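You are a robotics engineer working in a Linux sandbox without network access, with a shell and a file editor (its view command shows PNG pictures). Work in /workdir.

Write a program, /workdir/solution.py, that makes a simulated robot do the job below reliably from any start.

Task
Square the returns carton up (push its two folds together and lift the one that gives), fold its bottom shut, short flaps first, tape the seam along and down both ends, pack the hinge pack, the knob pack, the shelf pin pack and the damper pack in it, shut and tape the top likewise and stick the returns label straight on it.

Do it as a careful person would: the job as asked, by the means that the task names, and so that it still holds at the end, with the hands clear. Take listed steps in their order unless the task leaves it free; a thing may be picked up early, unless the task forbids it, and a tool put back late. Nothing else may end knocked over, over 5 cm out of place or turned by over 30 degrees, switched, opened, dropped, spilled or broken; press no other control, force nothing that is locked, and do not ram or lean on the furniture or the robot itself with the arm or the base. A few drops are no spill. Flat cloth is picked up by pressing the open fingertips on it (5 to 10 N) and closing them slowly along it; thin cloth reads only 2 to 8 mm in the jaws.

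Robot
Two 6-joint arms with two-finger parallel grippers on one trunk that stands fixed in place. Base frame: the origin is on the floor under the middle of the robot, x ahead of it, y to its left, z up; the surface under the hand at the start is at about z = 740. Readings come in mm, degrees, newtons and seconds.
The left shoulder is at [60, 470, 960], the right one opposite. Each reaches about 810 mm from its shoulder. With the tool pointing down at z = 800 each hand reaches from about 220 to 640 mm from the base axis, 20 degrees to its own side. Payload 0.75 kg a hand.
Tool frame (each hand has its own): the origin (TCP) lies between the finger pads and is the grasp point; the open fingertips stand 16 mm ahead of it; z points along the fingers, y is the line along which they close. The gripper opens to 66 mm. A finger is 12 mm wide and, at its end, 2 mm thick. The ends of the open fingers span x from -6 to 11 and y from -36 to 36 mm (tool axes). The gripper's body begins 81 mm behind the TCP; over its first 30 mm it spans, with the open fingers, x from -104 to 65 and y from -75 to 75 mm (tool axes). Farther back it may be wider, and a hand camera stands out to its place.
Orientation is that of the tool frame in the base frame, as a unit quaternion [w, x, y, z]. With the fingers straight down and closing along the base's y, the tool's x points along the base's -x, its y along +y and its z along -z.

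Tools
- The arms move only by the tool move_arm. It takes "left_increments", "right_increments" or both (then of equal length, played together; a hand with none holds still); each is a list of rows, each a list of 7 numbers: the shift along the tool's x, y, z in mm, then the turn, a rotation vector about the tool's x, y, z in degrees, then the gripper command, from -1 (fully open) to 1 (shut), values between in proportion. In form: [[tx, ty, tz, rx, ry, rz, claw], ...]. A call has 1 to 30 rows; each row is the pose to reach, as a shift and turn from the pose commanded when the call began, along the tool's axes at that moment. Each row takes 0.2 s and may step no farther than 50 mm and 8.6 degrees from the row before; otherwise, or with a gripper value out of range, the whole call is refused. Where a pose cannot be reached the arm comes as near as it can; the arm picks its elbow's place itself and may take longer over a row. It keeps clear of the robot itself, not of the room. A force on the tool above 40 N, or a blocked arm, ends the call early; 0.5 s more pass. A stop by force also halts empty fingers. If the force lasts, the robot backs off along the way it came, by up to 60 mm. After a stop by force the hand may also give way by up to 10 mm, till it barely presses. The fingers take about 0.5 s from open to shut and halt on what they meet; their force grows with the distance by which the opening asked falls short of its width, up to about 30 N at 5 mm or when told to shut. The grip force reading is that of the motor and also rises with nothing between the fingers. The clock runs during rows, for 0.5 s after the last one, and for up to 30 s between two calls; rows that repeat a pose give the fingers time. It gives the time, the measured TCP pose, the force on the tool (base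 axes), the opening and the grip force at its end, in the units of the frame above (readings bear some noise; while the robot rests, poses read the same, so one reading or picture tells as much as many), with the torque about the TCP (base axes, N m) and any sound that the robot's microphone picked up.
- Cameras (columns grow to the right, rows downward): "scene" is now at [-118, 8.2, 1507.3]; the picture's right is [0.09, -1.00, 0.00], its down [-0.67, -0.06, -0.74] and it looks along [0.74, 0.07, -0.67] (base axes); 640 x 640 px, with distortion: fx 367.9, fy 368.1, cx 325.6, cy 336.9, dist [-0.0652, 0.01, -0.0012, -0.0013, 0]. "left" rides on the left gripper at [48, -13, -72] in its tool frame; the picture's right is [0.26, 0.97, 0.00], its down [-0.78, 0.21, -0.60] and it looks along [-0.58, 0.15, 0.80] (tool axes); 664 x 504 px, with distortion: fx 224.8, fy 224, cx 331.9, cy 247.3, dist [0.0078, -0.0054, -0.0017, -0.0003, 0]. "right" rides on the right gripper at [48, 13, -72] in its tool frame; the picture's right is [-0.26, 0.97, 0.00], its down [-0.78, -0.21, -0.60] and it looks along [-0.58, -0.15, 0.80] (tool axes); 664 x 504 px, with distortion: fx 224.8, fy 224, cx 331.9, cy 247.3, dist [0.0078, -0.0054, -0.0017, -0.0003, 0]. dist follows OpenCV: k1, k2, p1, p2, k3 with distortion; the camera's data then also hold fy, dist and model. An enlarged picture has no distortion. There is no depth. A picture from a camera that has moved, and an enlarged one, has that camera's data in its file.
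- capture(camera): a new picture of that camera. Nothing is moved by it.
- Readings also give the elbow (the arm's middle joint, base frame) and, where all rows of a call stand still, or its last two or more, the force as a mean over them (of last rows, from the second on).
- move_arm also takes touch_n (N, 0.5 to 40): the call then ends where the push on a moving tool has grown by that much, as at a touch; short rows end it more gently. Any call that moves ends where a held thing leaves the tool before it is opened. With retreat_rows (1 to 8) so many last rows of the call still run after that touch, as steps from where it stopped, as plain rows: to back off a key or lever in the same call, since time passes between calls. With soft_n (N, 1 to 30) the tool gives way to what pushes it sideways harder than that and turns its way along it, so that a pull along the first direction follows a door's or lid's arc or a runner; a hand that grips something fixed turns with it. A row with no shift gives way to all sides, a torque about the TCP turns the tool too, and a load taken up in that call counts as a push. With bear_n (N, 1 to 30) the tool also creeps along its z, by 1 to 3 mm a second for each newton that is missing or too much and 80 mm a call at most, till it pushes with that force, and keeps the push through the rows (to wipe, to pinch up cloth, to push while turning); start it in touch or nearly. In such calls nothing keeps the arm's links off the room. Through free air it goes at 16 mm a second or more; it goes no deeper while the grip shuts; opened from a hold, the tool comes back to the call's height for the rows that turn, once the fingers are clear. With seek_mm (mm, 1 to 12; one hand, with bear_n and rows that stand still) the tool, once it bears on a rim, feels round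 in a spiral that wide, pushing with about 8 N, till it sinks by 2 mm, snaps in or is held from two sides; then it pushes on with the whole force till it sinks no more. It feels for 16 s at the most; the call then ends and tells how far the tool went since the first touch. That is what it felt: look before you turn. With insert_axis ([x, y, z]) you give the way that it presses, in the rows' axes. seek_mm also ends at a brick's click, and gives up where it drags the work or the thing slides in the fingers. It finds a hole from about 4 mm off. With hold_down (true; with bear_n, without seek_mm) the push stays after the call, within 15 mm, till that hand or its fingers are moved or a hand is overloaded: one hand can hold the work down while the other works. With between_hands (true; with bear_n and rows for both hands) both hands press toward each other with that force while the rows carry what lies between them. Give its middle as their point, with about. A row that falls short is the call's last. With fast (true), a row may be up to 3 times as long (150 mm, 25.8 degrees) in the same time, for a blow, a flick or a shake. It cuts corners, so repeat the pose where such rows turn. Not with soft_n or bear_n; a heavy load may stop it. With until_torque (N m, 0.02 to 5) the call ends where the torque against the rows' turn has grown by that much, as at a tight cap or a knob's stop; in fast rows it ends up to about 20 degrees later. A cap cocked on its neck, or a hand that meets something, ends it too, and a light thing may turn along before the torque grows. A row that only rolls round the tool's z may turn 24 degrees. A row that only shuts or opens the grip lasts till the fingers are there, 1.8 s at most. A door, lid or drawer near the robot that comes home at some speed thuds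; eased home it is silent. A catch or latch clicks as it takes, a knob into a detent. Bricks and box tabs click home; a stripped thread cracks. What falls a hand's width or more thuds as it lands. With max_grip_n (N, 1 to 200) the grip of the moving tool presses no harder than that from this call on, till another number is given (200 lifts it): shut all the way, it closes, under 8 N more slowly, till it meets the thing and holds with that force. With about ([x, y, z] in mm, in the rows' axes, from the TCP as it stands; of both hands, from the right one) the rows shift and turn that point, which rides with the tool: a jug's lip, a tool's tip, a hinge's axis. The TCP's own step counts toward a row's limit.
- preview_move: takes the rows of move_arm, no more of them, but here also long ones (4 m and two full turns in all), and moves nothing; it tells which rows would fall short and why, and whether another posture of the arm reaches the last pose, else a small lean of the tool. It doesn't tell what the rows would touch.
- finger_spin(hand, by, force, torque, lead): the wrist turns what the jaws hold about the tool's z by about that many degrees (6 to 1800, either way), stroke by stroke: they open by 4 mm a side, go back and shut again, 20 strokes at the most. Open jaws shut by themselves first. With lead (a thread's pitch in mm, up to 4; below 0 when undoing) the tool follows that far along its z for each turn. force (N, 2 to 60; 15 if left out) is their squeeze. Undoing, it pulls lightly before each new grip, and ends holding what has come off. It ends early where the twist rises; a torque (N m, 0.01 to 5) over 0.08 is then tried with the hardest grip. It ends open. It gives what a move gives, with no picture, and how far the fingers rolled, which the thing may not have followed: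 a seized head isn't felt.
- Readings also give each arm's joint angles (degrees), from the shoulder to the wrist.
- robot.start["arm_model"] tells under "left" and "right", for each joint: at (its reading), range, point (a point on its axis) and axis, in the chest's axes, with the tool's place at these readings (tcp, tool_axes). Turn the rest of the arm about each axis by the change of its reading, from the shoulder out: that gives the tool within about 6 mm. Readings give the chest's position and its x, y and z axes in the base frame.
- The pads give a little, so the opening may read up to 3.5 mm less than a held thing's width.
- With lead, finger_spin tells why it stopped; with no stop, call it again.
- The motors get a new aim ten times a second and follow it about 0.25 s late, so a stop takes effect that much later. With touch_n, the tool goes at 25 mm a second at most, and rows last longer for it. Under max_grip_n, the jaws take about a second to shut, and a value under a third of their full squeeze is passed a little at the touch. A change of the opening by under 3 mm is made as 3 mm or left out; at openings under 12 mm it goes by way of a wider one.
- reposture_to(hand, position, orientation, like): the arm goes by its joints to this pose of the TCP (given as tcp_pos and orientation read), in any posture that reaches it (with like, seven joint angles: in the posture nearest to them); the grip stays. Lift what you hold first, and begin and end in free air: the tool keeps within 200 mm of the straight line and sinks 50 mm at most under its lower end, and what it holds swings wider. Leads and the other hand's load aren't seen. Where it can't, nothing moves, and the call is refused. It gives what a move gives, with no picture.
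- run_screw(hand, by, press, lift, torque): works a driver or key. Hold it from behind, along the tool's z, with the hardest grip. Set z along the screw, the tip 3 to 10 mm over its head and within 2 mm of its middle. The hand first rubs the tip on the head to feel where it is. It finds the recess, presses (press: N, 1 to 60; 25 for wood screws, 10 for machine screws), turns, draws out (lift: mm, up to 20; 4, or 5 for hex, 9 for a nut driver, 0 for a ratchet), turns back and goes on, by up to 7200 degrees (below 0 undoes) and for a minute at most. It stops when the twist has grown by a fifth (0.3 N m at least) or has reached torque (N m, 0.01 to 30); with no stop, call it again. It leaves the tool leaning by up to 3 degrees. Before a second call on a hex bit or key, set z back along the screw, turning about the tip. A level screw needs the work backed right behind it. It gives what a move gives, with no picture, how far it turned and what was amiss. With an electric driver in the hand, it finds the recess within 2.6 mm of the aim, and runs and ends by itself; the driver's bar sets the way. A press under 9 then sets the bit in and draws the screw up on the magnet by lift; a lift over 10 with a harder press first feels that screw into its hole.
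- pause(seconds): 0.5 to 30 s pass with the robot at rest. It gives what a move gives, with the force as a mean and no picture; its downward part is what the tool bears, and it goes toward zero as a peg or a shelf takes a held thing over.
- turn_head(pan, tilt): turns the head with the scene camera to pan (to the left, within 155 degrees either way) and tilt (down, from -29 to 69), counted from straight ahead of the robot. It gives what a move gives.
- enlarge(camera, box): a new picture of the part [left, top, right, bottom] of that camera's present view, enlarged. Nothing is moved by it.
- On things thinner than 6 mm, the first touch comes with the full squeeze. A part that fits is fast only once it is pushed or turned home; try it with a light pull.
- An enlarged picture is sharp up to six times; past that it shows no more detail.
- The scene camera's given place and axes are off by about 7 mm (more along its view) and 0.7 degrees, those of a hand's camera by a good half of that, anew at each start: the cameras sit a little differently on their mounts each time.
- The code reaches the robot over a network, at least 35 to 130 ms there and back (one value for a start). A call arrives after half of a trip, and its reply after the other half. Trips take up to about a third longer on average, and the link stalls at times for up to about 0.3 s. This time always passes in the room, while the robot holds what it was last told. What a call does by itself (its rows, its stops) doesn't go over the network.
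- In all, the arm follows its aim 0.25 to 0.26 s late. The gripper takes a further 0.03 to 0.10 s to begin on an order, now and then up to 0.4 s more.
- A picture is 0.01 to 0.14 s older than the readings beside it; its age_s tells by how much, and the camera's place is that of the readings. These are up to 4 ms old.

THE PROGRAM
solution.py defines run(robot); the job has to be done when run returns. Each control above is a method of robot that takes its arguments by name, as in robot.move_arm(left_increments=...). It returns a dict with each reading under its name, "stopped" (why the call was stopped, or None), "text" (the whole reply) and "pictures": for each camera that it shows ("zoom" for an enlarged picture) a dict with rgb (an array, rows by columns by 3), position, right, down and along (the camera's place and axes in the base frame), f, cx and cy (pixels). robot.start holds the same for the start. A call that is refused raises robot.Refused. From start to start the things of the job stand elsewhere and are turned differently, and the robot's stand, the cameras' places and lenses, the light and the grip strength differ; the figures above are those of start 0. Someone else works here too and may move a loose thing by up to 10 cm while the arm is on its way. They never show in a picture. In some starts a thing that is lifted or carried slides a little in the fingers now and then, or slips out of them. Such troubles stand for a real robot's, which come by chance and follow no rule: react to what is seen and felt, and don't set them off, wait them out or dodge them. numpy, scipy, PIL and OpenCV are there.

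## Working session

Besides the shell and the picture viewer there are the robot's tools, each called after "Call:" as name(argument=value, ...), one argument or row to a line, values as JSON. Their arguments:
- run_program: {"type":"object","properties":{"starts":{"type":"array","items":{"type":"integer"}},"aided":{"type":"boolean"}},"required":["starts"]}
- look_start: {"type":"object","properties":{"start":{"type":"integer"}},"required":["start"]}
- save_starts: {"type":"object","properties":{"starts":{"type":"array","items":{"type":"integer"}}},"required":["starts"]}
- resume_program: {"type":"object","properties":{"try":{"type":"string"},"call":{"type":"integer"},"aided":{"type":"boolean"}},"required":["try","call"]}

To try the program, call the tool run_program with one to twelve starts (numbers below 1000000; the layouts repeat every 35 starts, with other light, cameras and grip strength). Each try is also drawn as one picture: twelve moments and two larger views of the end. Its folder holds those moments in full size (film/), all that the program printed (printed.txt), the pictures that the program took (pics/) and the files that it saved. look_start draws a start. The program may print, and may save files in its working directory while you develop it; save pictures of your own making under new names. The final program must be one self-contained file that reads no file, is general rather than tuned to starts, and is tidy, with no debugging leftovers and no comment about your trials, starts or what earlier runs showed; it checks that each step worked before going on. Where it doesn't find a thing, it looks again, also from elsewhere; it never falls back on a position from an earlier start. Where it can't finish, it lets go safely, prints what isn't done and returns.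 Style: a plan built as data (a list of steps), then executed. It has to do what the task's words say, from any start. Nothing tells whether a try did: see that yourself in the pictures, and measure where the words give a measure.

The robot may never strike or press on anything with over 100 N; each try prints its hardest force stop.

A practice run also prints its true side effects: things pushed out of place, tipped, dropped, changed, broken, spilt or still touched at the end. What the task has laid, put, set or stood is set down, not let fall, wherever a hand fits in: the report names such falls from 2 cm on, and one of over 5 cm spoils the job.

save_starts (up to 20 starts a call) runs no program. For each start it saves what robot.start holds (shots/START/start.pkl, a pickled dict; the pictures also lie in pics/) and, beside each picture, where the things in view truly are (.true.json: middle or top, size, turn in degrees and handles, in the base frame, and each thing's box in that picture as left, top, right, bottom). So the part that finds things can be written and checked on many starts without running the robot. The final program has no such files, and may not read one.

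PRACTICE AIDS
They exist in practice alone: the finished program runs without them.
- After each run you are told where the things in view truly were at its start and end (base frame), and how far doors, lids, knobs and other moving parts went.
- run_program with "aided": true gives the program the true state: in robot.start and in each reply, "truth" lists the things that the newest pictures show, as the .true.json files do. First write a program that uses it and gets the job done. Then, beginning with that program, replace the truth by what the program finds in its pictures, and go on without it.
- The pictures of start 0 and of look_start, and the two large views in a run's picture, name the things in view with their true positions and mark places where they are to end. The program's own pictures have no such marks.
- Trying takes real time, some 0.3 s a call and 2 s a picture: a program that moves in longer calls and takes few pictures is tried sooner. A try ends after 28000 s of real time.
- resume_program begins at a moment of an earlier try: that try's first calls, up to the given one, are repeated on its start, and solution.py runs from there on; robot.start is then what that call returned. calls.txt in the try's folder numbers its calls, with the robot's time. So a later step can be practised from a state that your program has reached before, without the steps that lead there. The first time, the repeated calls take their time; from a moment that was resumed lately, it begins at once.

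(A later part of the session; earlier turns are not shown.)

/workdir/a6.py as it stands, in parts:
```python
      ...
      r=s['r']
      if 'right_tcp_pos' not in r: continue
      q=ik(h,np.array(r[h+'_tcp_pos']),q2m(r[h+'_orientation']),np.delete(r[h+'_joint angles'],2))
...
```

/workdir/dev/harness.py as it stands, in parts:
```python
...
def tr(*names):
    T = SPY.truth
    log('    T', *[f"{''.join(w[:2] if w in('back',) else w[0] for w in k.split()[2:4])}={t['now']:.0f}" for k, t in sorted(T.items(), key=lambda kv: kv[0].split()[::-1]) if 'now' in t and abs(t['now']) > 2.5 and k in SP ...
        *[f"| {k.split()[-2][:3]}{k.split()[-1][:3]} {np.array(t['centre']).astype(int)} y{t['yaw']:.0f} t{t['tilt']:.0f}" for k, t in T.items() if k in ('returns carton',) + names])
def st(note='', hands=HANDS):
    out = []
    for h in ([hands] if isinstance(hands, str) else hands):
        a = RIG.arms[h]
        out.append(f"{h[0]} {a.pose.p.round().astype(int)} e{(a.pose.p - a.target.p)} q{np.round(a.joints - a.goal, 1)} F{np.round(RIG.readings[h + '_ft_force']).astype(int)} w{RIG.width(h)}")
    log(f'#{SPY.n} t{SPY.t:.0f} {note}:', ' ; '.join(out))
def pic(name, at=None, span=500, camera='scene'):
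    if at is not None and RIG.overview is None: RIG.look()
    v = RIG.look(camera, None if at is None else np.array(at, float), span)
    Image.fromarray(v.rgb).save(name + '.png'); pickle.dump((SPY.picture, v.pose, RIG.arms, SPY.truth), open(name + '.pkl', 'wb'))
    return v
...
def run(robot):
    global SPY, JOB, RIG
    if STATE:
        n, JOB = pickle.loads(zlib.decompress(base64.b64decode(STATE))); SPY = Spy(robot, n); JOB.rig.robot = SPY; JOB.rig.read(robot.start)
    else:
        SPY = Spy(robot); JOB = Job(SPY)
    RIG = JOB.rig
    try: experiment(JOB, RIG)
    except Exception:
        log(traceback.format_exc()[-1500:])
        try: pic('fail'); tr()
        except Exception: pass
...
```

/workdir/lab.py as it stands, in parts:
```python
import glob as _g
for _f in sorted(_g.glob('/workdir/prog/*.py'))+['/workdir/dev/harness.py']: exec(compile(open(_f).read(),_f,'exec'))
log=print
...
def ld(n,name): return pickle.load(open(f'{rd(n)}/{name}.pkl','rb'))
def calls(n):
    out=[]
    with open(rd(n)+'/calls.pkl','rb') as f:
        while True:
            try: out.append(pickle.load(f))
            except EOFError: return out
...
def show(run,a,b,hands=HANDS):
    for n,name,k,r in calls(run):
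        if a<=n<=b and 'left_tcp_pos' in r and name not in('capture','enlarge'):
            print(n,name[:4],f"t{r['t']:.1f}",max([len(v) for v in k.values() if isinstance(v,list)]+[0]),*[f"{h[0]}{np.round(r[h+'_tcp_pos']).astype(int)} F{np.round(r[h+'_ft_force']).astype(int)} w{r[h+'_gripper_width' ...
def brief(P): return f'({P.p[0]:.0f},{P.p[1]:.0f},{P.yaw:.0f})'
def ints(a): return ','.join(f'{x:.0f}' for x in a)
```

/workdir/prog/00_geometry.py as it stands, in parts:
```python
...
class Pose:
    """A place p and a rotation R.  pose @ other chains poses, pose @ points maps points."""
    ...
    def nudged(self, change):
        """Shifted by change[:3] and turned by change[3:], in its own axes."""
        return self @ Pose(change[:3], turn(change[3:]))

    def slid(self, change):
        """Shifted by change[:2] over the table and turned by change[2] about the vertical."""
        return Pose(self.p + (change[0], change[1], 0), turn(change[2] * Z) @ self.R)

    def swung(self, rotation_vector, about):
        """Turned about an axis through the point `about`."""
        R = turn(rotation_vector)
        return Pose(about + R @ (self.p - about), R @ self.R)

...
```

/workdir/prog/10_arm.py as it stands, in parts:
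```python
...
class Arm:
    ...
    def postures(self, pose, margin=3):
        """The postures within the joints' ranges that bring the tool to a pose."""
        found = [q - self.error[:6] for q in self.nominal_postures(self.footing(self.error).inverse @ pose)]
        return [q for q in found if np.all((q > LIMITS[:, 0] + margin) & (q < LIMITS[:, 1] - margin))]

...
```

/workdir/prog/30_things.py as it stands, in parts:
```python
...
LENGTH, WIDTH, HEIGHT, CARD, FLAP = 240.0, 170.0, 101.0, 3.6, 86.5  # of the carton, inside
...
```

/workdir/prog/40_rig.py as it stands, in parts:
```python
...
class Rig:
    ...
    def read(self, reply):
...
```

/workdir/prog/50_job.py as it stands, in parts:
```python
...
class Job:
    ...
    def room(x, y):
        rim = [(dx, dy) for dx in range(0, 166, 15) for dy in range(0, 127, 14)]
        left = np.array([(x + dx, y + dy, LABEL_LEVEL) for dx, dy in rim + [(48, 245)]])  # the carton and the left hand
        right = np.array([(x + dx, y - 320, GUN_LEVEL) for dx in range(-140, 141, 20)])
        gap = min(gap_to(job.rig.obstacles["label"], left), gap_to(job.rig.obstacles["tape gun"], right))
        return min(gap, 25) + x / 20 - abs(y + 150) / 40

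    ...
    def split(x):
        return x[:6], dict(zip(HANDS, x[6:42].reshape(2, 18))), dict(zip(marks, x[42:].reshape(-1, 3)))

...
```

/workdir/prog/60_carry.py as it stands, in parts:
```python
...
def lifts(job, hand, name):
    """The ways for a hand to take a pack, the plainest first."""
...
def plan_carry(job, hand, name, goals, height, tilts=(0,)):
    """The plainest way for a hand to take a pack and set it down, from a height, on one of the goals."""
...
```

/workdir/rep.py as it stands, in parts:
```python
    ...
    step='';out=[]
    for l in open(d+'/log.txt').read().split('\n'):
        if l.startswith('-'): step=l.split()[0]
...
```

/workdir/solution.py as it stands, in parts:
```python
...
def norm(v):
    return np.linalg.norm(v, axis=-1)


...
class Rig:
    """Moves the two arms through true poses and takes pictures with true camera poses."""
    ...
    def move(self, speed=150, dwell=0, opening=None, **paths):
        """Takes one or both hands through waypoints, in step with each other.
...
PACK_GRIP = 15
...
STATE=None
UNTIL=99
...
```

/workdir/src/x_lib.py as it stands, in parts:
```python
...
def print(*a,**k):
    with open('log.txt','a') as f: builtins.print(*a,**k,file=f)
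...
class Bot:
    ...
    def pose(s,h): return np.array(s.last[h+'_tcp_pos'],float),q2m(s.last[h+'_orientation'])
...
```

View /workdir/runs/071_start183/film.png

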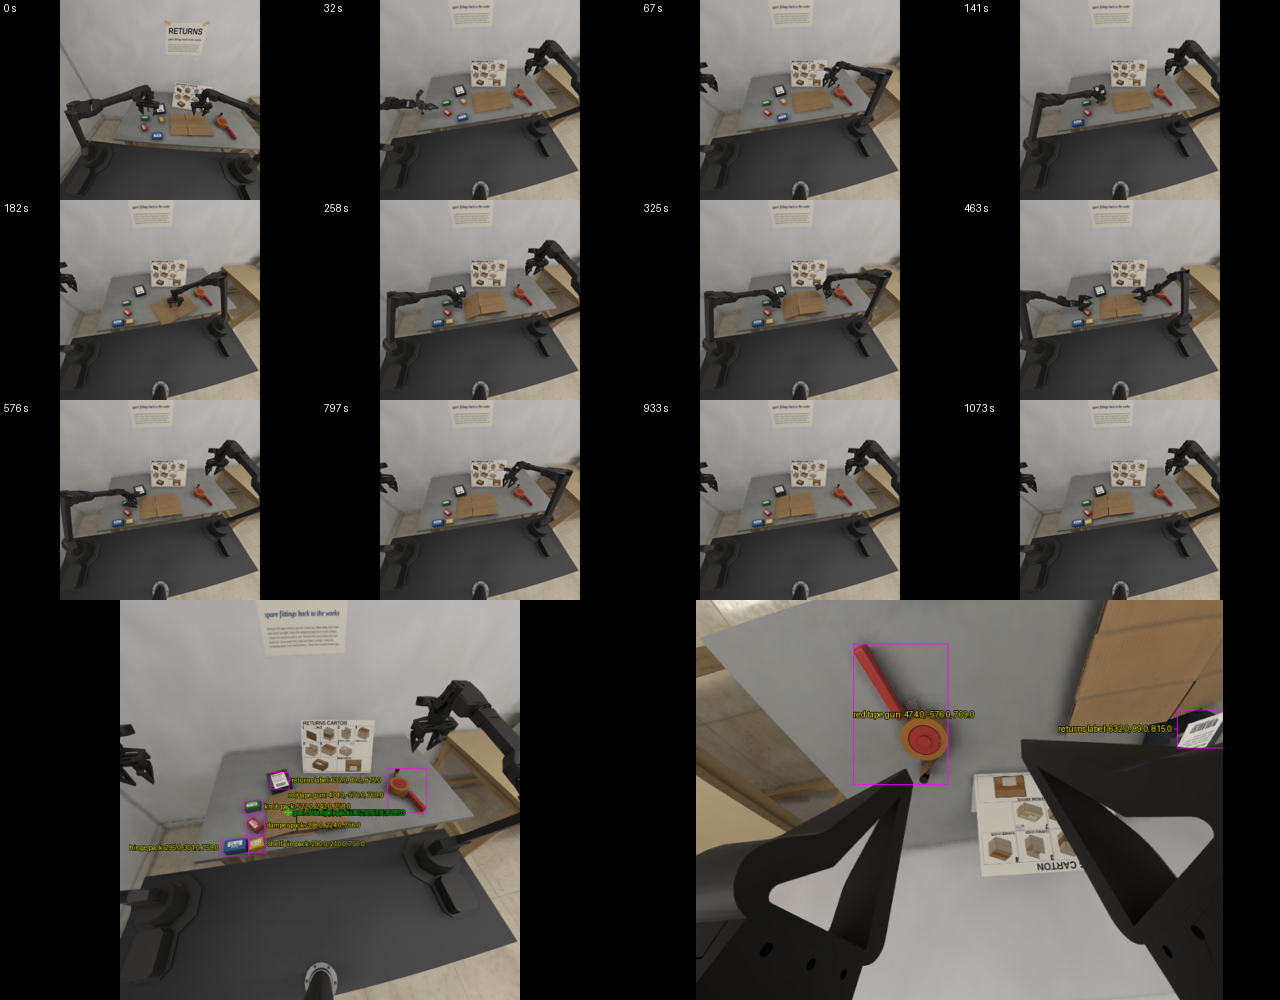

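```bash
cd /workdir && python3 - <<'E'
exec(open('lab.py').read())
import re
for d in sorted(_g.glob('runs/07[1]_*')+_g.glob('runs/068_*')):
    L=open(d+'/log.txt').read()
    m=re.search(r'-3 square.*?#(\d+) carton \S+ (c[4-7]\d)',L,re.S)
    if not m: continue
    n=int(m.group(1)); run=(int(d[5:8]),int(d.split('start')[1])); C={c[0]:c[3] for c in calls(run)}
    f=re.findall(r'feel (\w+) (\S+)',m.group(0))
    print(run,m.group(2),[x[1] for x in f],*[f"| L{np.round(C[k]['left_ft_force']).astype(int)} R{np.round(C[k]['right_ft_force']).astype(int)}" for k in (n+1,n+2)], 'dR',np.round(np.subtract(C[n+1]['right_tcp_pos'],C[n-1]['right_tcp_pos'])))
E
```

```text
(68, 142) c61 ['3.3', '-0.4'] | L[-5 12  4] R[-3 -4  2] | L[ 4 -3 -5] R[-4 -4  0] dR [ 2. -4.  0.]
(68, 144) c58 ['3.6', '-2.5'] | L[-5 11  2] R[ 0 -3  1] | L[ 4 -3 -5] R[-4 -5  2] dR [ 2. -4.  2.]
(68, 146) c58 ['2.8', '0.5'] | L[-5 12  3] R[ 1 -3  2] | L[ 5 -3 -6] R[-4 -6  3] dR [ 2. -5.  1.]
(68, 147) c59 ['4.1', '-1.0'] | L[-5 14  3] R[-2 -6  4] | L[ 4 -4 -5] R[-4 -6  0] dR [ 2. -6.  1.]
(68, 168) c56 ['2.6', '-2.1'] | L[-5  9  3] R[ 1 -3  1] | L[ 5 -3 -6] R[-4 -4  1] dR [ 1. -3.  2.]
(68, 169) c57 ['2.8', '-1.1'] | L[-5  8  2] R[ 1 -3 -1] | L[ 4 -3 -6] R[-5 -6  2] dR [ 2. -3.  1.]
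(68, 170) c60 ['5.4', '-1.9'] | L[-6 16  3] R[-1 -6  5] | L[ 4 -3 -6] R[-4 -6  0] dR [ 3. -7.  2.]
(68, 171) c60 ['5.0', '-4.0'] | L[-7 17  4] R[ 0 -7  5] | L[ 4 -3 -6] R[-4 -4  0] dR [ 3. -6.  2.]
(68, 172) c58 ['3.7', '-0.3'] | L[-6 12  3] R[ 1 -4  1] | L[ 3 -3 -6] R[-3 -4  1] dR [ 2. -4.  2.]
(68, 173) c57 ['3.0', '-1.1'] | L[-5 12  2] R[ 1 -3  1] | L[ 4 -3 -6] R[-5 -4  0] dR [ 1. -3.  1.]
(68, 174) c56 ['2.5', '-3.9'] | L[-4 10  3] R[-1 -2  0] | L[ 4 -4 -6] R[ 0 -2  3] dR [ 2. -3.  2.]
(71, 175) c58 ['4.2', '-1.4'] | L[-7 13  3] R[-1 -6  2] | L[ 4 -1 -6] R[-5 -4  0] dR [ 3. -5.  1.]
(71, 176) c58 ['2.7', '0.1'] | L[-5 11  2] R[-1 -4  1] | L[ 5 -3 -6] R[-4 -5 -1] dR [ 2. -4.  2.]
(71, 178) c58 ['2.6', '-1.6'] | L[-5 11  2] R[-2 -3  0] | L[ 6 -2 -6] R[-4 -6  1] dR [ 2. -4.  2.]
(71, 183) c60 ['4.2', '-1.4'] | L[-6 15  4] R[-2 -7  4] | L[-4  4  0] R[ 3  0 -1] dR [ 3. -8.  1.]
(71, 184) c59 ['3.8', '0.3'] | L[-5 12  3] R[ 0 -4  3] | L[ 6 -2 -6] R[-5 -4  0] dR [ 2. -5.  0.]
(71, 185) c59 ['3.8', '-2.0'] | L[-5 14  4] R[-2 -5  3] | L[ 4 -3 -6] R[-4 -5  0] dR [ 2. -5.  2.]
(71, 186) c61 ['5.4', '-0.5'] | L[-6 17  4] R[ 0 -6  6] | L[ 4 -4 -7] R[-4 -5  0] dR [ 3. -7.  1.]
(71, 187) c61 ['5.1', '-0.4'] | L[-6 14  3] R[-1 -5  4] | L[ 3 -3 -6] R[-3 -4  2] dR [ 2. -5.  1.]
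(71, 189) c59 ['2.7', '-1.2'] | L[-5  9  2] R[ 1 -3 -1] | L[ 5 -2 -4] R[-5 -5  0] dR [ 1. -2.  2.]
(71, 197) c57 ['3.8', '-0.5'] | L[-6 13  4] R[-1 -5  3] | L[ 3 -2 -6] R[-4 -6  1] dR [ 2. -5.  2.]
(71, 201) c59 ['4.8', '-0.0'] | L[-5 16  3] R[-1 -5  5] | L[ 4 -4 -5] R[-4 -4  0] dR [ 2. -7.  1.]
```

```bash
cd /workdir && sed -n '/^-13/,$p' runs/071_start176/log.txt | cut -c1-130 | grep -v "tape gun" | head -70; python3 - <<'E'
exec(open('lab.py').read())
show((71,176),268,275,'left'); show((71,176),316,322,'left')
E
```

```text
-13 pack the hinge pack #267 t600
  #268 carton (392,-33,-90) c93 [13,-0,1,1] None
  #271 hinge pack (294,306,-90) None
#274 move_arm: stopped in row 5 (left hand): the held thing left the tool; the commanded pose is now the measured one
PRINT pack the hinge pack: a move ended early (stopped in row 5 (left hand): the held thing left the tool; the commanded pose is n
  #281 carton (392,-33,-89) c92 [13,-0,1,1] None
  #285 hinge pack (296,307,90) None
  #287 knob pack (338,212,21) None
  #289 shelf pin pack (386,306,90) None
  #291 damper pack (535,247,79) None
  #293 carton (392,-33,-89) c92 [13,-0,2,1] None
  #296 hinge pack (295,307,90) None
  #305 hinge pack (295,306,-90) None
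  #306 carton (392,-33,-89) c93 [13,-0,1,1] None
  #308 hinge pack (294,306,-91) None
  #316 hinge pack (295,305,-90) None
  #317 carton (392,-33,-89) c92 [13,-0,2,1] None
  #319 hinge pack (295,305,-90) None
#322 move_arm: stopped in row 5 (left hand): the held thing left the tool; the commanded pose is now the measured one
PRINT pack the hinge pack: a move ended early (stopped in row 5 (left hand): the held thing left the tool; the commanded pose is n
  #329 carton (392,-33,-89) c93 [13,-0,1,1] None
  #333 hinge pack (297,306,91) None
  #335 knob pack (338,212,21) None
  #337 shelf pin pack (386,306,90) None
  #339 damper pack (535,247,79) None
  #341 carton (392,-33,-89) c92 [13,-0,2,1] None
  #344 hinge pack (296,306,91) None
  #353 hinge pack (295,305,-90) None
  #354 carton (392,-33,-89) c92 [13,-0,2,1] None
  #356 hinge pack (295,305,-90) None
  #364 hinge pack (295,307,-90) None
  #365 carton (392,-33,-89) c92 [13,-0,2,1] None
  #367 hinge pack (295,306,-90) None
  #375 hinge pack (295,304,-90) None
PRINT pack the hinge pack: there is no way to put the hinge pack in the carton
  #379 carton (392,-33,-89) c93 [13,-0,1,1] None
  #383 hinge pack (296,306,90) None
  #385 knob pack (338,212,21) None
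  #387 shelf pin pack (386,306,90) None
  #389 damper pack (535,247,79) None
  #391 carton (392,-33,-89) c92 [13,-0,2,1] None
  #394 hinge pack (295,305,90) None
  #403 hinge pack (295,307,-90) None
  #404 carton (392,-33,-89) c92 [13,-0,2,1] None
  #406 hinge pack (295,307,-90) None
  #414 hinge pack (294,304,-90) None
  #415 carton (392,-33,-89) c92 [13,-0,2,1] None
  #417 hinge pack (294,304,-90) None
  #425 hinge pack (296,307,-90) None
PRINT pack the hinge pack: there is no way to put the hinge pack in the carton
  #429 carton (392,-33,-89) c92 [13,-0,2,1] None
  #433 hinge pack (297,308,-89) None
  #435 knob pack (338,212,21) None
  #437 shelf pin pack (386,306,90) None
  #439 damper pack (535,247,79) None
  #441 carton (392,-33,-89) c92 [13,-0,2,1] None
  #445 hinge pack (296,306,-90) None
#448 move_arm: stopped in row 5 (left hand): the held thing left the tool; the commanded pose is now the measured one
PRINT pack the hinge pack: a move ended early (stopped in row 5 (left hand): the held thing left the tool; the commanded pose is n
  #455 carton (392,-33,-89) c92 [13,-0,2,1] None
  #459 hinge pack (296,308,90) None
  #461 knob pack (338,212,21) None
  #463 shelf pin pack (386,306,90) None
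  #465 damper pack (535,247,79) None
  #467 carton (392,-33,-89) c92 [13,-0,2,1] None
  #470 hinge pack (295,308,90) None
  #479 hinge pack (295,306,-90) None
  #480 carton (392,-33,-89) c92 [13,-0,2,1] None
  #482 hinge pack (295,306,-90) None
  #490 hinge pack (294,305,-90) None
269 move t617.5 23 l[368 160 813] F[ 3 -3 -4] w0.0 g21.9  
270 move t621.8 18 l[294 306 830] F[ 4 -2 -4] w66.1 g0.0  
272 move t624.0 7 l[291 306 770] F[ 2 -1  3] w66.1 g0.0  
273 move t625.8 3 l[291 306 768] F[2 0 7] w54.0 g13.1  
274 move t628.1 5 l[292 308 831] F[-1  0  0] w19.6 g0.1 stopped in row 5 (left hand): the held thing left the tool; the comman 
275 repo t628.9 7 l[292 308 831] F[ 0  0 -2] w0.0 g22.5  
318 move t717.1 3 l[293 307 829] F[ 0 -1 -4] w66.1 g0.1  
320 move t719.3 7 l[292 304 769] F[0 0 2] w66.1 g0.0  
321 move t721.1 3 l[291 304 768] F[ 0  2 10] w54.0 g12.9  
322 move t723.4 5 l[294 305 831] F[-1  1  1] w25.0 g0.1 stopped in row 5 (left hand): the held thing left the tool; the comman 
```

```bash
cd /workdir && python3 - <<'E'
exec(open('lab.py').read())
job=ld((71,176),'mark_13')[1]
name='hinge pack'
print(job.places[name].p, job.spots['bench'].p, job.carton.pose.p)
seat=Pose((-46,0,5-HEIGHT/2+19))
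for n,nm,k,r in calls((71,176)):
    if n in (270,272,273,274,297,298,299,320,321,446,447,448):
        R=Rotation.from_quat(np.roll(r['left_orientation'],-1)).as_matrix()
        print(n,np.round(r['left_tcp_pos']),R[:,2].round(2).tolist(),R[:,0].round(2).tolist(),r['left_ft_force'],r['left_ft_torque'],r['left_gripper_width'],r['left_grip_force'])
for i,l in enumerate(lifts(job,'left',name)):
    if i<12: print(l.hold.p,l.hold.R[:,2].round(2).tolist(),l.hold.R[:,0].round(2).tolist(),l.above.p)
w=plan_carry(job,'left',name,[job.carton.pose@seat],178-seat.p[2],tilts=(0,12,24))
print(w and (w[0].hold.p,w[0].hold.R[:,2],w[2].p))
E
```

```text
[293.8 306.  759. ] [385.  -32.5   0. ] [393.  -33.6 793.3]
270 [294. 306. 830.] [0.0, -0.1, -0.99] [0.07, 0.99, -0.1] [4.4, -2.0, -3.6] [-0.03, -0.15, -0.04] 66.1 0.0
272 [291. 306. 770.] [-0.01, -0.1, -0.99] [0.08, 0.99, -0.1] [1.5, -0.8, 2.7] [0.08, 0.15, -0.04] 66.1 0.0
273 [291. 306. 768.] [-0.01, -0.11, -0.99] [0.07, 0.99, -0.11] [1.5, 0.1, 6.7] [-0.04, 0.46, -0.03] 54.0 13.1
274 [292. 308. 831.] [-0.0, -0.1, -1.0] [0.07, 0.99, -0.1] [-0.7, 0.3, 0.4] [0.0, -0.08, 0.01] 19.6 0.1
297 [298. 314. 770.] [0.01, 0.19, -0.98] [-0.05, -0.98, -0.19] [1.2, 0.2, 3.0] [0.1, 0.1, 0.04] 66.1 0.0
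298 [296. 315. 769.] [0.02, 0.19, -0.98] [-0.06, -0.98, -0.19] [-1.1, 1.0, 0.7] [-0.19, -0.15, 0.01] 54.0 12.9
299 [298. 316. 830.] [0.02, 0.19, -0.98] [-0.05, -0.98, -0.19] [-0.4, -0.4, -5.6] [-0.08, -0.11, -0.05] 54.0 13.3
320 [292. 304. 769.] [-0.01, -0.1, -0.99] [0.07, 0.99, -0.1] [0.1, 0.2, 1.7] [0.04, 0.14, -0.03] 66.1 0.0
321 [291. 304. 768.] [-0.01, -0.11, -0.99] [0.08, 0.99, -0.11] [0.5, 1.5, 10.3] [-0.02, 0.4, -0.02] 54.0 12.9
446 [293. 307. 769.] [-0.01, -0.1, -0.99] [0.06, 0.99, -0.1] [0.4, -0.1, 2.3] [0.08, 0.15, -0.08] 66.1 0.0
447 [293. 307. 769.] [-0.01, -0.1, -0.99] [0.06, 0.99, -0.1] [-0.6, 0.9, 2.6] [-0.17, -0.25, 0.1] 54.0 13.3
448 [296. 310. 830.] [0.0, -0.1, -1.0] [0.06, 0.99, -0.1] [-0.6, -0.6, -0.4] [-0.01, -0.08, -0.06] 11.2 0.1
[ 3.   0.  12.4] [0.14, 0.0, -0.99] [-0.99, 0.0, -0.14] [293.8 303.  831.4]
[-3.   0.  12.4] [-0.14, 0.0, -0.99] [0.99, -0.0, -0.14] [293.8 309.  831.4]
[ 3.  0. 12.] [0.0, 0.0, -1.0] [-1.0, 0.0, 0.0] [293.8 303.  831. ]
[-3.  0. 12.] [0.0, 0.0, -1.0] [1.0, -0.0, 0.0] [293.8 309.  831. ]
[ 2.9  0.  12.8] [0.28, 0.0, -0.96] [-0.96, 0.0, -0.28] [293.8 303.1 831.8]
[-2.9  0.  12.8] [-0.28, 0.0, -0.96] [0.96, -0.0, -0.28] [293.8 308.9 831.8]
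[ 3.   0.  12.4] [0.14, 0.0, -0.99] [-0.99, 0.0, -0.14] [293.8 311.4 855.8]
[-3.   0.  12.4] [-0.14, 0.0, -0.99] [0.99, -0.0, -0.14] [293.8 300.6 855.8]
[ 3.  0. 12.] [0.0, 0.0, -1.0] [-1.0, 0.0, 0.0] [293.8 303.  856. ]
[-3.  0. 12.] [0.0, 0.0, -1.0] [1.0, -0.0, 0.0] [293.8 309.  856. ]
[-7.   0.  12.4] [0.14, 0.0, -0.99] [-0.99, 0.0, -0.14] [293.8 313.  831.4]
[13.   0.  12.4] [0.14, 0.0, -0.99] [-0.99, 0.0, -0.14] [293.8 293.  831.4]
None
```

View /workdir/runs/071_start176/film.png

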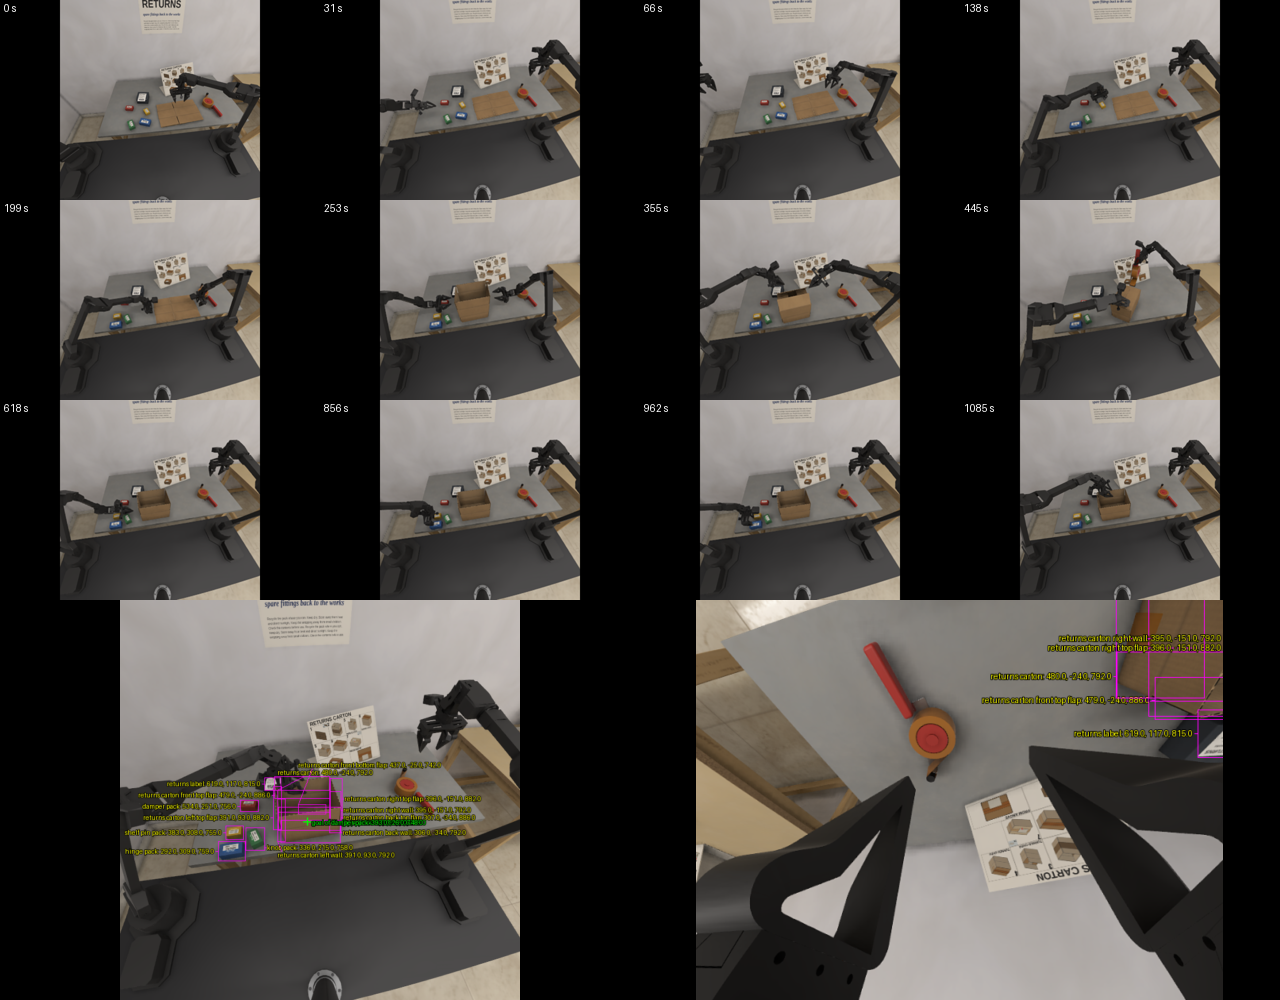

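```bash
cd /workdir && python3 - <<'E'
exec(open('lab.py').read())
job=ld((71,176),'mark_13')[1]; rig=job.rig; arm=rig.left
print(arm.error, job.carton.upper)
name='hinge pack'
seat=Pose((-46,0,5-HEIGHT/2+19)); goal0=job.carton.pose@seat; height=178-seat.p[2]
for i,l in enumerate(lifts(job,'left',name)):
    if i>=6: break
    for flip in (0,180):
        goal=goal0.slid((0,0,flip)); down=goal@l.hold; out=[]
        for tilt in (0,12,24):
            over=down.swung(-tilt*X,goal.p)+(height+tilt)*Z
            out.append((round(l.room([over,down+30*Z,down+8*Z]),1),[ints(q) for q in arm.postures(over,-20)][:1]))
        print(ints(down.R[:,2]*100),ints(down.R[:,0]*100),'down',round(l.room([down+30*Z,down+8*Z]),1),[ints(q) for q in arm.postures(down+8*Z,-20)],out)
E
```

```text
[-0.3 -0.4  0.1  2.9 -1.3  1.1 -0.2  2.   2.4 -0.2  0.7  0.1] [12.6  2.6  2.   0.4]
0,-14,-99 -2,99,-14 down 0.0 ['53,51,62,2,62,-39', '53,51,62,-178,-59,141'] [(np.float64(-3.9), ['53,44,38,1,93,-37']), (np.float64(-3.8), ['50,33,56,10,76,-42']), (np.float64(-8.5), ['47,26,70,21,63,-50'])]
-0,14,-99 2,-99,-14 down -inf ['56,63,39,-8,86,146', '56,63,39,172,-84,-34'] [(-inf, []), (-inf, ['54,47,29,-1,102,144']), (-inf, ['51,34,51,7,83,140'])]
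-0,14,-99 2,-99,-14 down -inf ['56,63,39,-8,86,146', '56,63,39,172,-84,-34'] [(-inf, []), (-inf, ['54,47,29,-1,102,144']), (-inf, ['51,34,51,7,83,140'])]
0,-14,-99 -2,99,-14 down 0.0 ['53,51,62,2,62,-39', '53,51,62,-178,-59,141'] [(np.float64(-3.9), ['53,44,38,1,93,-37']), (np.float64(-3.8), ['50,33,56,10,76,-42']), (np.float64(-8.5), ['47,26,70,21,63,-50'])]
0,0,-100 -2,100,0 down 0.4 ['55,57,51,-4,74,-35', '55,57,51,176,-71,145'] [(-inf, []), (np.float64(-3.7), ['52,40,44,4,89,-38']), (np.float64(-3.7), ['49,30,60,13,73,-44'])]
0,0,-100 2,-100,0 down -24.3 ['54,56,53,-4,73,144', '54,56,53,176,-70,-36'] [(-inf, []), (np.float64(-24.3), ['52,38,47,4,87,141']), (np.float64(-24.3), ['49,29,62,13,72,135'])]
0,0,-100 2,-100,0 down -24.3 ['54,56,53,-4,73,144', '54,56,53,176,-70,-36'] [(-inf, []), (np.float64(-24.3), ['52,38,47,4,87,141']), (np.float64(-24.3), ['49,29,62,13,72,135'])]
0,0,-100 -2,100,0 down 0.4 ['55,57,51,-4,74,-35', '55,57,51,176,-71,145'] [(-inf, []), (np.float64(-3.7), ['52,40,44,4,89,-38']), (np.float64(-3.7), ['49,30,60,13,73,-44'])]
0,-28,-96 -2,96,-28 down -7.7 ['51,47,71,9,51,-46', '51,47,71,-171,-48,134'] [(np.float64(-8.1), ['52,36,52,6,80,-40']), (np.float64(-12.6), ['49,28,66,16,66,-47']), (np.float64(-15.3), ['45,23,77,30,55,-59'])]
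-0,28,-96 2,-96,-28 down -inf [] [(-inf, []), (-inf, []), (-inf, ['53,42,37,2,96,143'])]
-0,28,-96 2,-96,-28 down -inf [] [(-inf, []), (-inf, []), (-inf, ['53,42,37,2,96,143'])]
0,-28,-96 -2,96,-28 down -7.7 ['51,47,71,9,51,-46', '51,47,71,-171,-48,134'] [(np.float64(-8.1), ['52,36,52,6,80,-40']), (np.float64(-12.6), ['49,28,66,16,66,-47']), (np.float64(-15.3), ['45,23,77,30,55,-59'])]
```

```bash
cd /workdir && python3 - <<'E'
exec(open('lab.py').read())
for s,n in ((178,250),(178,473),(184,178),(184,466),(187,413)):
    print('--',s); show((71,s),n-9,n,'right')
print(); show((71,187),352,356)
E
grep -A14 "^-22" runs/071_start184/log.txt | cut -c1-120; grep -h "held thing left" runs/0[56]*/log.txt | grep -v PRINT | cut -c1-70 | head -20
```

```text
-- 178
241 move t580.9 4 r[ 153   23 1014] F[-3  9 -5] w21.8 g32.8  
242 move t582.8 6 r[ 158   21 1018] F[-5  9 -4] w21.8 g32.5  rip
243 move t584.6 6 r[165  16 990] F[-5  3  0] w21.8 g33.1  rip
244 move t586.6 6 r[ 192   -2 1019] F[-4 10 -6] w22.1 g33.2  
245 move t588.1 4 r[ 206  -11 1031] F[-4 10 -4] w22.1 g33.5  snap
246 move t589.7 5 r[ 198  -10 1038] F[-1  8 -5] w22.1 g32.7  
247 move t593.4 15 r[  97 -146 1116] F[-2  6 -2] w22.1 g33.1  
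248 move t595.4 6 r[  97 -146 1116] F[-2  6 -3] w22.1 g33.0  
249 move t601.9 28 r[ 380 -381 1142] F[5 1 0] w22.1 g32.6  
250 move t608.3 28 r[ 388 -650  910] F[ 0 -1 -1] w0.0 g25.6 stopped in row 26 (right hand): the held thing left the tool; the comm thud
-- 178
464 move t1111.3 6 r[161  27 936] F[-6  9 -6] w21.8 g33.0  rip
465 move t1113.1 5 r[166  22 920] F[-6  9 -4] w21.8 g32.9  rip
466 move t1115.0 6 r[192   5 950] F[-4 11 -6] w21.8 g32.7  
467 move t1116.4 4 r[207  -5 961] F[-4 10 -6] w22.1 g33.0  
468 move t1117.9 4 r[217 -14 970] F[-4  9 -6] w22.1 g33.2  snap
469 move t1119.8 6 r[199  -4 966] F[ 1 -6 -4] w22.1 g32.5  
470 move t1123.5 15 r[  98 -140 1035] F[-2  5 -4] w21.8 g32.3  
471 move t1125.3 6 r[  98 -140 1034] F[-1  6 -4] w21.8 g32.6  
472 move t1131.7 27 r[ 369 -334 1072] F[ 5  3 -2] w21.6 g32.1  
473 move t1136.1 27 r[ 401 -570 1052] F[0 1 0] w0.0 g26.0 stopped in row 16 (right hand): the held thing left the tool; the comm thud
-- 184
170 move t398.1 19 r[ 690 -411 1154] F[ 6  0 -1] w66.0 g0.1  
171 move t402.6 19 r[ 371 -469 1120] F[4 0 2] w66.0 g0.1  
173 move t407.4 16 r[ 427 -509  964] F[0 0 3] w44.0 g0.0  
174 move t411.3 16 r[ 382 -599  842] F[ 0 -1  2] w44.0 g0.0  
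176 move t413.9 8 r[ 379 -597  762] F[-2  0  2] w44.0 g0.0  
177 move t415.4 3 r[ 379 -597  761] F[-2  2  5] w21.8 g33.0  
178 move t417.6 13 r[ 382 -600  839] F[0 1 0] w0.0 g24.4 stopped in row 6 (right hand): the held thing left the tool; the comma 
-- 184
457 move t1072.0 6 r[160  44 934] F[-7 10 -6] w21.8 g32.9  rip
458 move t1073.6 5 r[163  40 918] F[-7 10 -4] w21.8 g32.5  rip
459 move t1075.5 6 r[189  23 949] F[-5 10 -5] w21.9 g33.4  
460 move t1077.0 4 r[204  13 960] F[-5 11 -4] w21.9 g33.0  
461 move t1078.6 4 r[216   6 970] F[-5  9 -4] w21.9 g33.0  snap
462 move t1080.5 6 r[199  13 964] F[ 1 -5 -3] w21.9 g33.0  
463 move t1084.2 15 r[ 101 -123 1034] F[-1  5 -4] w21.8 g32.9  
464 move t1086.0 6 r[ 101 -123 1034] F[ 0  6 -5] w21.8 g33.1  
465 move t1092.3 27 r[ 361 -324 1073] F[ 4  4 -2] w21.8 g33.1  
466 move t1098.2 27 r[ 392 -599  973] F[-1  2 -1] w0.0 g26.1 stopped in row 23 (right hand): the held thing left the tool; the comm thud
-- 187
405 move t934.8 21 r[ 698 -420 1161] F[ 7  0 -2] w66.0 g0.0  
406 move t939.6 21 r[ 371 -472 1122] F[5 0 3] w66.0 g0.1  
408 move t944.2 16 r[ 428 -548  964] F[0 0 3] w43.5 g0.1  
409 move t948.0 16 r[ 376 -661  838] F[ 0 -1  3] w43.5 g0.1  
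411 move t950.5 8 r[ 366 -653  756] F[-4  1  6] w43.5 g0.5  
412 move t952.0 3 r[ 367 -654  756] F[-4  1  5] w21.8 g33.1  
413 move t954.6 13 r[ 378 -657  855] F[ 0 -1  1] w0.0 g22.9 stopped in row 8 (right hand): the held thing left the tool; the comma 

353 move t810.7 6 l[473  84 882] F[-4  3  1] w64.5 g0.2 r[ 455 -154  870] F[-4 -3  2] w65.8 g0.0  
354 move t812.7 7 l[473  74 847] F[-9  6 16] w65.2 g2.1 r[ 454 -146  838] F[-8 -6 19] w66.0 g0.3  
355 move t816.8 17 l[441  56 878] F[ 4 -3  4] w63.8 g0.1 r[ 422 -124  869] F[2 0 9] w64.8 g0.0  
356 move t820.0 10 l[440  62 863] F[-2  2  4] w30.0 g3.3 r[ 420 -129  855] F[-1 -2  4] w28.5 g0.2 stopped in row 10 (left hand): the held thing left the tool; the comma 
-22 tape the top #410 t969
  #413 tape gun (573,-600,11) None
  #416 tape gun (572,-598,11) None
  #424 hold [-3.2  1.3 -0.6] [ 0.6  1.3 -0.4] w 21.8
  #425 carton (396,-137,-35) c92 [51,89,52,89] None
  #434 hold [-3.6  1.5 -1.4] [ 0.5  1.3 -0.5] w 21.8
#436 move_arm: heard: rip
#437 move_arm: heard: rip
#438 move_arm: heard: rip
  #441 hold [-4.7  1.2 -2.4] [-0.2  1.3  0.2] w 21.8
#443 move_arm: heard: rip
#444 move_arm: heard: rip
#445 move_arm: heard: rip
#449 move_arm: heard: rip
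#450 move_arm: heard: rip
#55 move_arm: stopped in row 5 (right hand): the held thing left the t
#57 move_arm: stopped in row 5 (right hand): the held thing left the t
#56 move_arm: stopped in row 5 (right hand): the held thing left the t
#421 move_arm: heard: thud stopped in row 23 (right hand): the held th
#355 move_arm: stopped in row 10 (left hand): the held thing left the 
#318 move_arm: stopped in row 5 (left hand): the held thing left the t
#337 move_arm: stopped in row 5 (left hand): the held thing left the t
#357 move_arm: stopped in row 6 (left hand): the held thing left the t
#280 move_arm: stopped in row 5 (left hand): the held thing left the t
#326 move_arm: stopped in row 5 (left hand): the held thing left the t
#45 move_arm: stopped in row 5 (left hand): the held thing left the to
#45 move_arm: stopped in row 5 (left hand): the held thing left the to
#123 move_arm: stopped in row 5 (right hand): the held thing left the 
#141 move_arm: stopped in row 5 (right hand): the held thing left the 
#272 move_arm: stopped in row 5 (left hand): the held thing left the t
#297 move_arm: stopped in row 5 (left hand): the held thing left the t
#89 move_arm: heard: thud stopped in row 17 (left hand): the held thin
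#271 move_arm: stopped in row 5 (left hand): the held thing left the t
#295 move_arm: stopped in row 5 (left hand): the held thing left the t
```

```bash
cd /workdir && python3 - <<'E'
exec(open('lab.py').read())
def trace(run,which):
    C=calls(run); snaps=[i for i,c in enumerate(C) if 'snap' in str(c[3].get('heard',''))]
    i=snaps[which]; out=[]
    for j in range(i+4,i+7):
        n,nm,k,r=C[j]
        if 'right_increments' not in k or len(k['right_increments'])<14: continue
        p=C[j-1][3]; P=Pose(p['right_tcp_pos'],Rotation.from_quat(np.roll(p['right_orientation'],-1)).as_matrix())
        for m,row in enumerate(k['right_increments']):
            if m%5==4: Q=P.nudged(row[:6]); out.append(f"{ints(-Q.R[2]*10)}@{Q.p[2]:.0f}")
        out.append('|'+(r['stopped'] or '')[11:17])
    print(run[1],C[i][3]['right_grip_force'],*out)
for s in (178,184,175,185,189,197):
    for w in (0,-1): trace((71,s),w)
E
grep -l "thud stopped" runs/0[56]*/log.txt
```

```text
178 33.5 5,5,7@1253 5,3,8@1248 5,1,9@1210 4,-1,9@1178 2,-2,10@1154 | -1,-2,10@1127 -3,-2,9@1116 -5,-1,9@1111 -6,0,8@1085 -6,0,8@931 |row 26
178 33.2 6,5,7@1178 5,3,8@1165 5,1,9@1128 3,-1,9@1100 2,-2,10@1080 | -1,-2,10@1060 -3,-2,9@1053 -4,-1,9@1052 -6,-0,8@1055 -6,0,8@901 |row 16
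184 33.4 6,5,6@1255 6,3,7@1252 6,1,8@1213 4,-1,9@1181 2,-3,9@1155 | -1,-3,9@1127 -3,-3,9@1114 -5,-2,9@1106 -6,0,8@1076 -6,0,8@923 |
184 33.0 6,5,6@1178 6,3,7@1167 5,0,8@1129 4,-1,9@1099 2,-3,9@1078 | -0,-3,10@1060 -2,-3,9@1051 -4,-2,9@1048 -6,-0,8@1048 -6,0,8@893 |row 23
175 33.0 6,5,7@1252 6,2,8@1247 6,-1,8@1202 4,-3,9@1164 2,-4,9@1134 | -1,-4,9@1102 -3,-4,9@1082 -5,-2,8@1067 -6,-0,8@1054 -6,0,8@894 |
175 32.7
185 25.1 6,5,6@1256 6,3,8@1242 5,1,9@1201 4,-1,9@1168 2,-2,10@1142 | -0,-2,10@1116 -2,-2,9@1104 -4,-1,9@1097 -6,0,8@1073 -6,0,8@923 |
185 25.3
189 32.9 6,6,6@1263 6,3,7@1261 6,1,8@1221 5,-1,9@1188 3,-3,9@1161 | -0,-3,9@1132 -2,-3,9@1118 -4,-2,9@1109 -6,-1,8@1078 -6,-0,8@925 |
189 32.8 6,5,6@1188 6,4,7@1176 5,1,8@1137 4,-1,9@1107 2,-2,9@1085 | 0,-3,10@1063 -2,-3,9@1054 -4,-2,9@1051 -5,-1,8@1051 -6,-1,8@896 |
197 33.0 5,5,7@1252 5,3,8@1252 5,0,9@1217 4,-2,9@1187 2,-3,9@1164 | -1,-3,9@1135 -3,-3,9@1123 -5,-2,9@1115 -6,0,8@1085 -6,0,8@929 |
197 33.0 6,5,7@1179 5,3,8@1159 5,1,9@1122 4,-1,9@1095 2,-3,10@1075 | -1,-3,9@1062 -3,-3,9@1054 -5,-2,9@1051 -6,0,8@1050 -6,0,8@902 |
runs/061_start1/log.txt
runs/068_start142/log.txt
```

```bash
cd /workdir && cat > build.py <<'E'
"""build.py            -> final solution
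   build.py EXP [RUN:start:MARK[:UNTIL] ...] -> development solution"""
import sys,glob,base64,zlib,pickletools,os
src='\n\n'.join(open(f).read() for f in sorted(glob.glob('/workdir/prog/*.py')))
if len(sys.argv)>1:
    state=[]
    for a in sys.argv[2:]:
        r=a.split(':'); d=glob.glob(f'/workdir/runs/{int(r[0]):03d}_start{r[1]}')[0]
        raw=open(f'{d}/mark_{r[2]}.pkl','rb').read(); state.append((base64.b64encode(zlib.compress(raw)),int(r[3]) if len(r)>3 else 99))
        print('try',d.split('/')[-1],'call',next(a for o,a,_ in pickletools.genops(raw) if o.name.startswith('BININT')))
    src+=open('/workdir/dev/harness.py').read()+f'\nSTATE={state!r}\nUNTIL={os.environ.get("U",99)}\n'+''.join(open(f'/workdir/dev/{e}.py').read() for e in sys.argv[1].split('+'))
compile(src,'solution.py','exec')
open(os.environ.get('OUT','/workdir/solution.py'),'w').write(src)
E
python3 - <<'E'
s=open('/workdir/dev/harness.py').read()
s=s.replace("""    global SPY, JOB, RIG
    if STATE:
        n, JOB = pickle.loads(zlib.decompress(base64.b64decode(STATE))); SPY""","""    global SPY, JOB, RIG, UNTIL
    if STATE and robot.start['t'] > 5:
        (n, JOB), UNTIL = min(((pickle.loads(zlib.decompress(base64.b64decode(a))), u) for a, u in STATE), key=lambda s: abs(s[0][1].rig.readings['t'] - robot.start['t']) + norm(np.subtract(s[0][1].rig.readings['left_tcp_pos'], robot.start['left_tcp_pos']))); SPY""")
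open('/workdir/dev/harness.py','w').write(s)
E
cat > dev/x1.py <<'E'

_grip = Rig.grip
def grip(s, force=200, **k):
    _grip(s, force, **k)
    if force == PACK_GRIP and 'left' in k and JOB.step == 13:
        st('gripped', 'left'); pic('g_hand', camera='left'); pic('g_scene', s.left.pose.p, 250)
        for i in range(3):
            s.move(speed=40, left=s.left.target + 12 * Z); st('up', 'left'); tr('hinge pack'); pic(f'u{i}_hand', camera='left')
        pic('u_scene', s.left.pose.p, 250)
        s.move(speed=40, left=s.left.target + 30 * Z); st('up', 'left'); tr('hinge pack')
        raise SystemExit
Rig.grip = grip
_mv2 = Rig.move
def mv2(s, *a, **k):
    if JOB.step == 3 and k.get('dwell') == 12:
        pic('b_hand', camera='left'); pic('b_scene', s.left.pose.p - 100 * Y, 450); tr()
        try: _mv2(s, *a, **k)
        finally: pic('a_hand', camera='left'); pic('a_scene', s.left.pose.p - 100 * Y, 450); tr()
        raise SystemExit
    _mv2(s, *a, **k)
Rig.move = mv2
ATTEMPTS = 1
E
python3 build.py p+x1 71:176:13:14 71:183:3:4 71:184:23 71:186:10:11; ls -la solution.py
python3 - <<'E'
exec(open('/workdir/lab.py').read())
job=ld((71,180),'mark_1')[1]
print({k:brief(v) for k,v in job.places.items()}, brief(job.carton.pose), {k:brief(v) for k,v in job.spots.items()})
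E
sed -n '12,40p' runs/071_start180/log.txt | cut -c1-100
```

```text
try 071_start176 call 267
try 071_start183 call 84
try 071_start184 call 501
try 071_start186 call 204
-rw-r--r-- 1 agent agent 137298 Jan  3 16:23 solution.py
{'hinge pack': '(411,-64,74)', 'knob pack': '(394,105,51)', 'shelf pin pack': '(591,-107,87)', 'damper pack': '(597,-19,90)', 'tape gun': '(636,-764,10)', 'label': '(678,-130,6)'} (467,-338,-62) {'bench': '(385,-32,-90)', 'turning': '(385,-150,-90)', 'taping': '(400,-138,-36)'}
-1 make room for the carton #40 t88
  #42 knob pack (394,106,51) None
  #50 knob pack (296,308,-90) None
  #52 hinge pack (409,-63,74) None
  #61 hinge pack (386,304,-90) None
  #65 feel right 6.0
  #68 shelf pin pack (554,-107,86) None
  #70 shelf pin pack (552,-103,86) None
  #78 shelf pin pack (277,116,55) None
  #81 shelf pin pack (275,119,55) None
  #90 shelf pin pack (473,307,-90) None
PRINT make room for the carton: there is no way to move the damper pack aside
  #94 carton (466,-338,-61) c4 [1,-1,-0,0] None
  #95 tape gun (637,-766,10) None
  #96 hinge pack (384,305,-89) None
  #97 knob pack (295,308,91) None
  #98 shelf pin pack (473,306,90) None
  #99 damper pack (596,-19,90) None
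PRINT make room for the carton: there is no way to move the damper pack aside
  #104 carton (466,-338,-61) c4 [2,-2,-0,0] None
  #105 tape gun (637,-766,10) None
  #106 hinge pack (384,305,-89) None
  #107 knob pack (295,308,91) None
  #108 shelf pin pack (473,306,90) None
  #109 damper pack (596,-19,90) None
PRINT make room for the carton: there is no way to move the damper pack aside
  #114 carton (466,-338,-61) c4 [2,-2,-1,0] None
  #115 tape gun (637,-766,10) None
  #116 hinge pack (384,305,-89) None
```

Call:
resume_program(
  try="071_start176",
  call=267,
  aided=true,
)

```text
start 176: the program ran to its end; ended at 642 s after 31 calls; force stops 0; side effects: none; picture: runs/072_start176/film.png
truly, at the start (base frame, mm): hinge pack middle [349.0, 91.0, 759.0], turned -108.0 degrees; returns carton inside top [390.0, -152.0, 828.0], turned -85.0 degrees; knob pack middle [336.0, 215.0, 758.0], turned 22.0 degrees; shelf pin pack middle [470.0, 78.0, 755.0], turned 24.0 degrees; damper pack middle [534.0, 251.0, 756.0], turned 80.0 degrees; returns label middle [619.0, 117.0, 815.0], turned -98.0 degrees; returns carton front bottom flap middle [341.0, -156.0, 742.0], turned to 0.0 degrees (shut 90.0, open 0.0); returns carton left bottom flap middle [342.0, -121.0, 749.0], turned to 0.0 degrees (shut 90.0, open 0.0); returns carton left wall middle [431.0, -114.0, 749.0], turned to 2.0 degrees (shut 90.0, open 0.0); returns carton back bottom flap middle [355.0, -326.0, 752.0], turned to 0.0 degrees (shut 90.0, open 0.0); returns carton back wall middle [448.0, -318.0, 752.0], turned to 178.0 degrees (shut 90.0, open 0.0); returns carton left top flap middle [521.0, -106.0, 749.0], turned to 0.0 degrees (shut 90.0, open 0.0); returns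 carton front top flap middle [528.0, -141.0, 742.0], turned to 0.0 degrees (shut 90.0, open 0.0); returns carton back top flap middle [542.0, -310.0, 752.0], turned to 0.0 degrees (shut 90.0, open 0.0); red tape gun middle [474.0, -576.0, 769.0], turned 10.0 degrees
truly, at the end (base frame, mm): returns carton middle [480.0, -24.0, 792.0], turned -89.0 degrees; hinge pack middle [294.0, 310.0, 759.0], turned 91.0 degrees; returns carton inside top [393.0, -26.0, 748.0], turned -89.0 degrees; knob pack middle [336.0, 215.0, 758.0], turned 22.0 degrees; shelf pin pack middle [383.0, 308.0, 755.0], turned -90.0 degrees; damper pack middle [534.0, 251.0, 756.0], turned 80.0 degrees; returns label middle [619.0, 117.0, 815.0], turned -98.0 degrees; returns carton back top flap middle [307.0, -34.0, 886.0], turned to 0.2 degrees (shut 90.0, open 0.0); returns carton front top flap middle [479.0, -24.0, 886.0], turned to 0.8 degrees (shut 90.0, open 0.0); returns carton left top flap middle [391.0, 93.0, 882.0], turned to -0.0 degrees (shut 90.0, open 0.0); returns carton right top flap middle [396.0, -151.0, 882.0], turned to -0.0 degrees (shut 90.0, open 0.0); returns carton back wall middle [306.0, -34.0, 792.0], turned to 92.3 degrees (shut 90.0, open 0.0); returns carton left wall middle [391.0, 93.0, 792.0], turned to 87.7 degrees (shut 90.0, open 0.0); returns carton right wall middle [395.0, -151.0, 792.0], turned to 87.7 degrees (shut 90.0, open 0.0); returns carton back bottom flap middle [350.0, -33.0, 742.0], turned to 90.2 degrees (shut 90.0, open 0.0); returns carton front bottom flap middle [437.0, -25.0, 742.0], turned to 90.2 degrees (shut 90.0, open 0.0)
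truly, parts that move: returns carton front bottom flap turns from 90 (shut) to 0 (open) degrees: 0 at the start, -1 to 90.3 on the way, 90.2 at the end; returns carton left bottom flap turns from 90 (shut) to 0 (open) degrees: 0 at the start, 0 to 104.3 on the way, 89.9 at the end; returns carton left wall turns from 90 (shut) to 0 (open) degrees: 2 at the start, 2 to 118.8 on the way, 87.7 at the end; returns carton back bottom flap turns from 90 (shut) to 0 (open) degrees: 0 at the start, -1.3 to 90.3 on the way, 90.2 at the end; returns carton back wall turns from 90 (shut) to 0 (open) degrees: 178 at the start, 61.2 to 178 on the way, 92.3 at the end; returns carton left top flap turns from 90 (shut) to 0 (open) degrees: 0 at the start, 0 to 0 on the way, -0 at the end; returns carton front top flap turns from 90 (shut) to 0 (open) degrees: 0 at the start, -3.3 to 11.5 on the way, 0.8 at the end; returns carton back top flap turns from 90 (shut) to 0 (open) degrees: 0 at the start, -7.3 to 5.9 on the way, 0.2 at the end
pack the hinge pack: a move ended early (stopped in row 3 (left hand): the held thing left the tool; the commanded pose is now the measured one)
```

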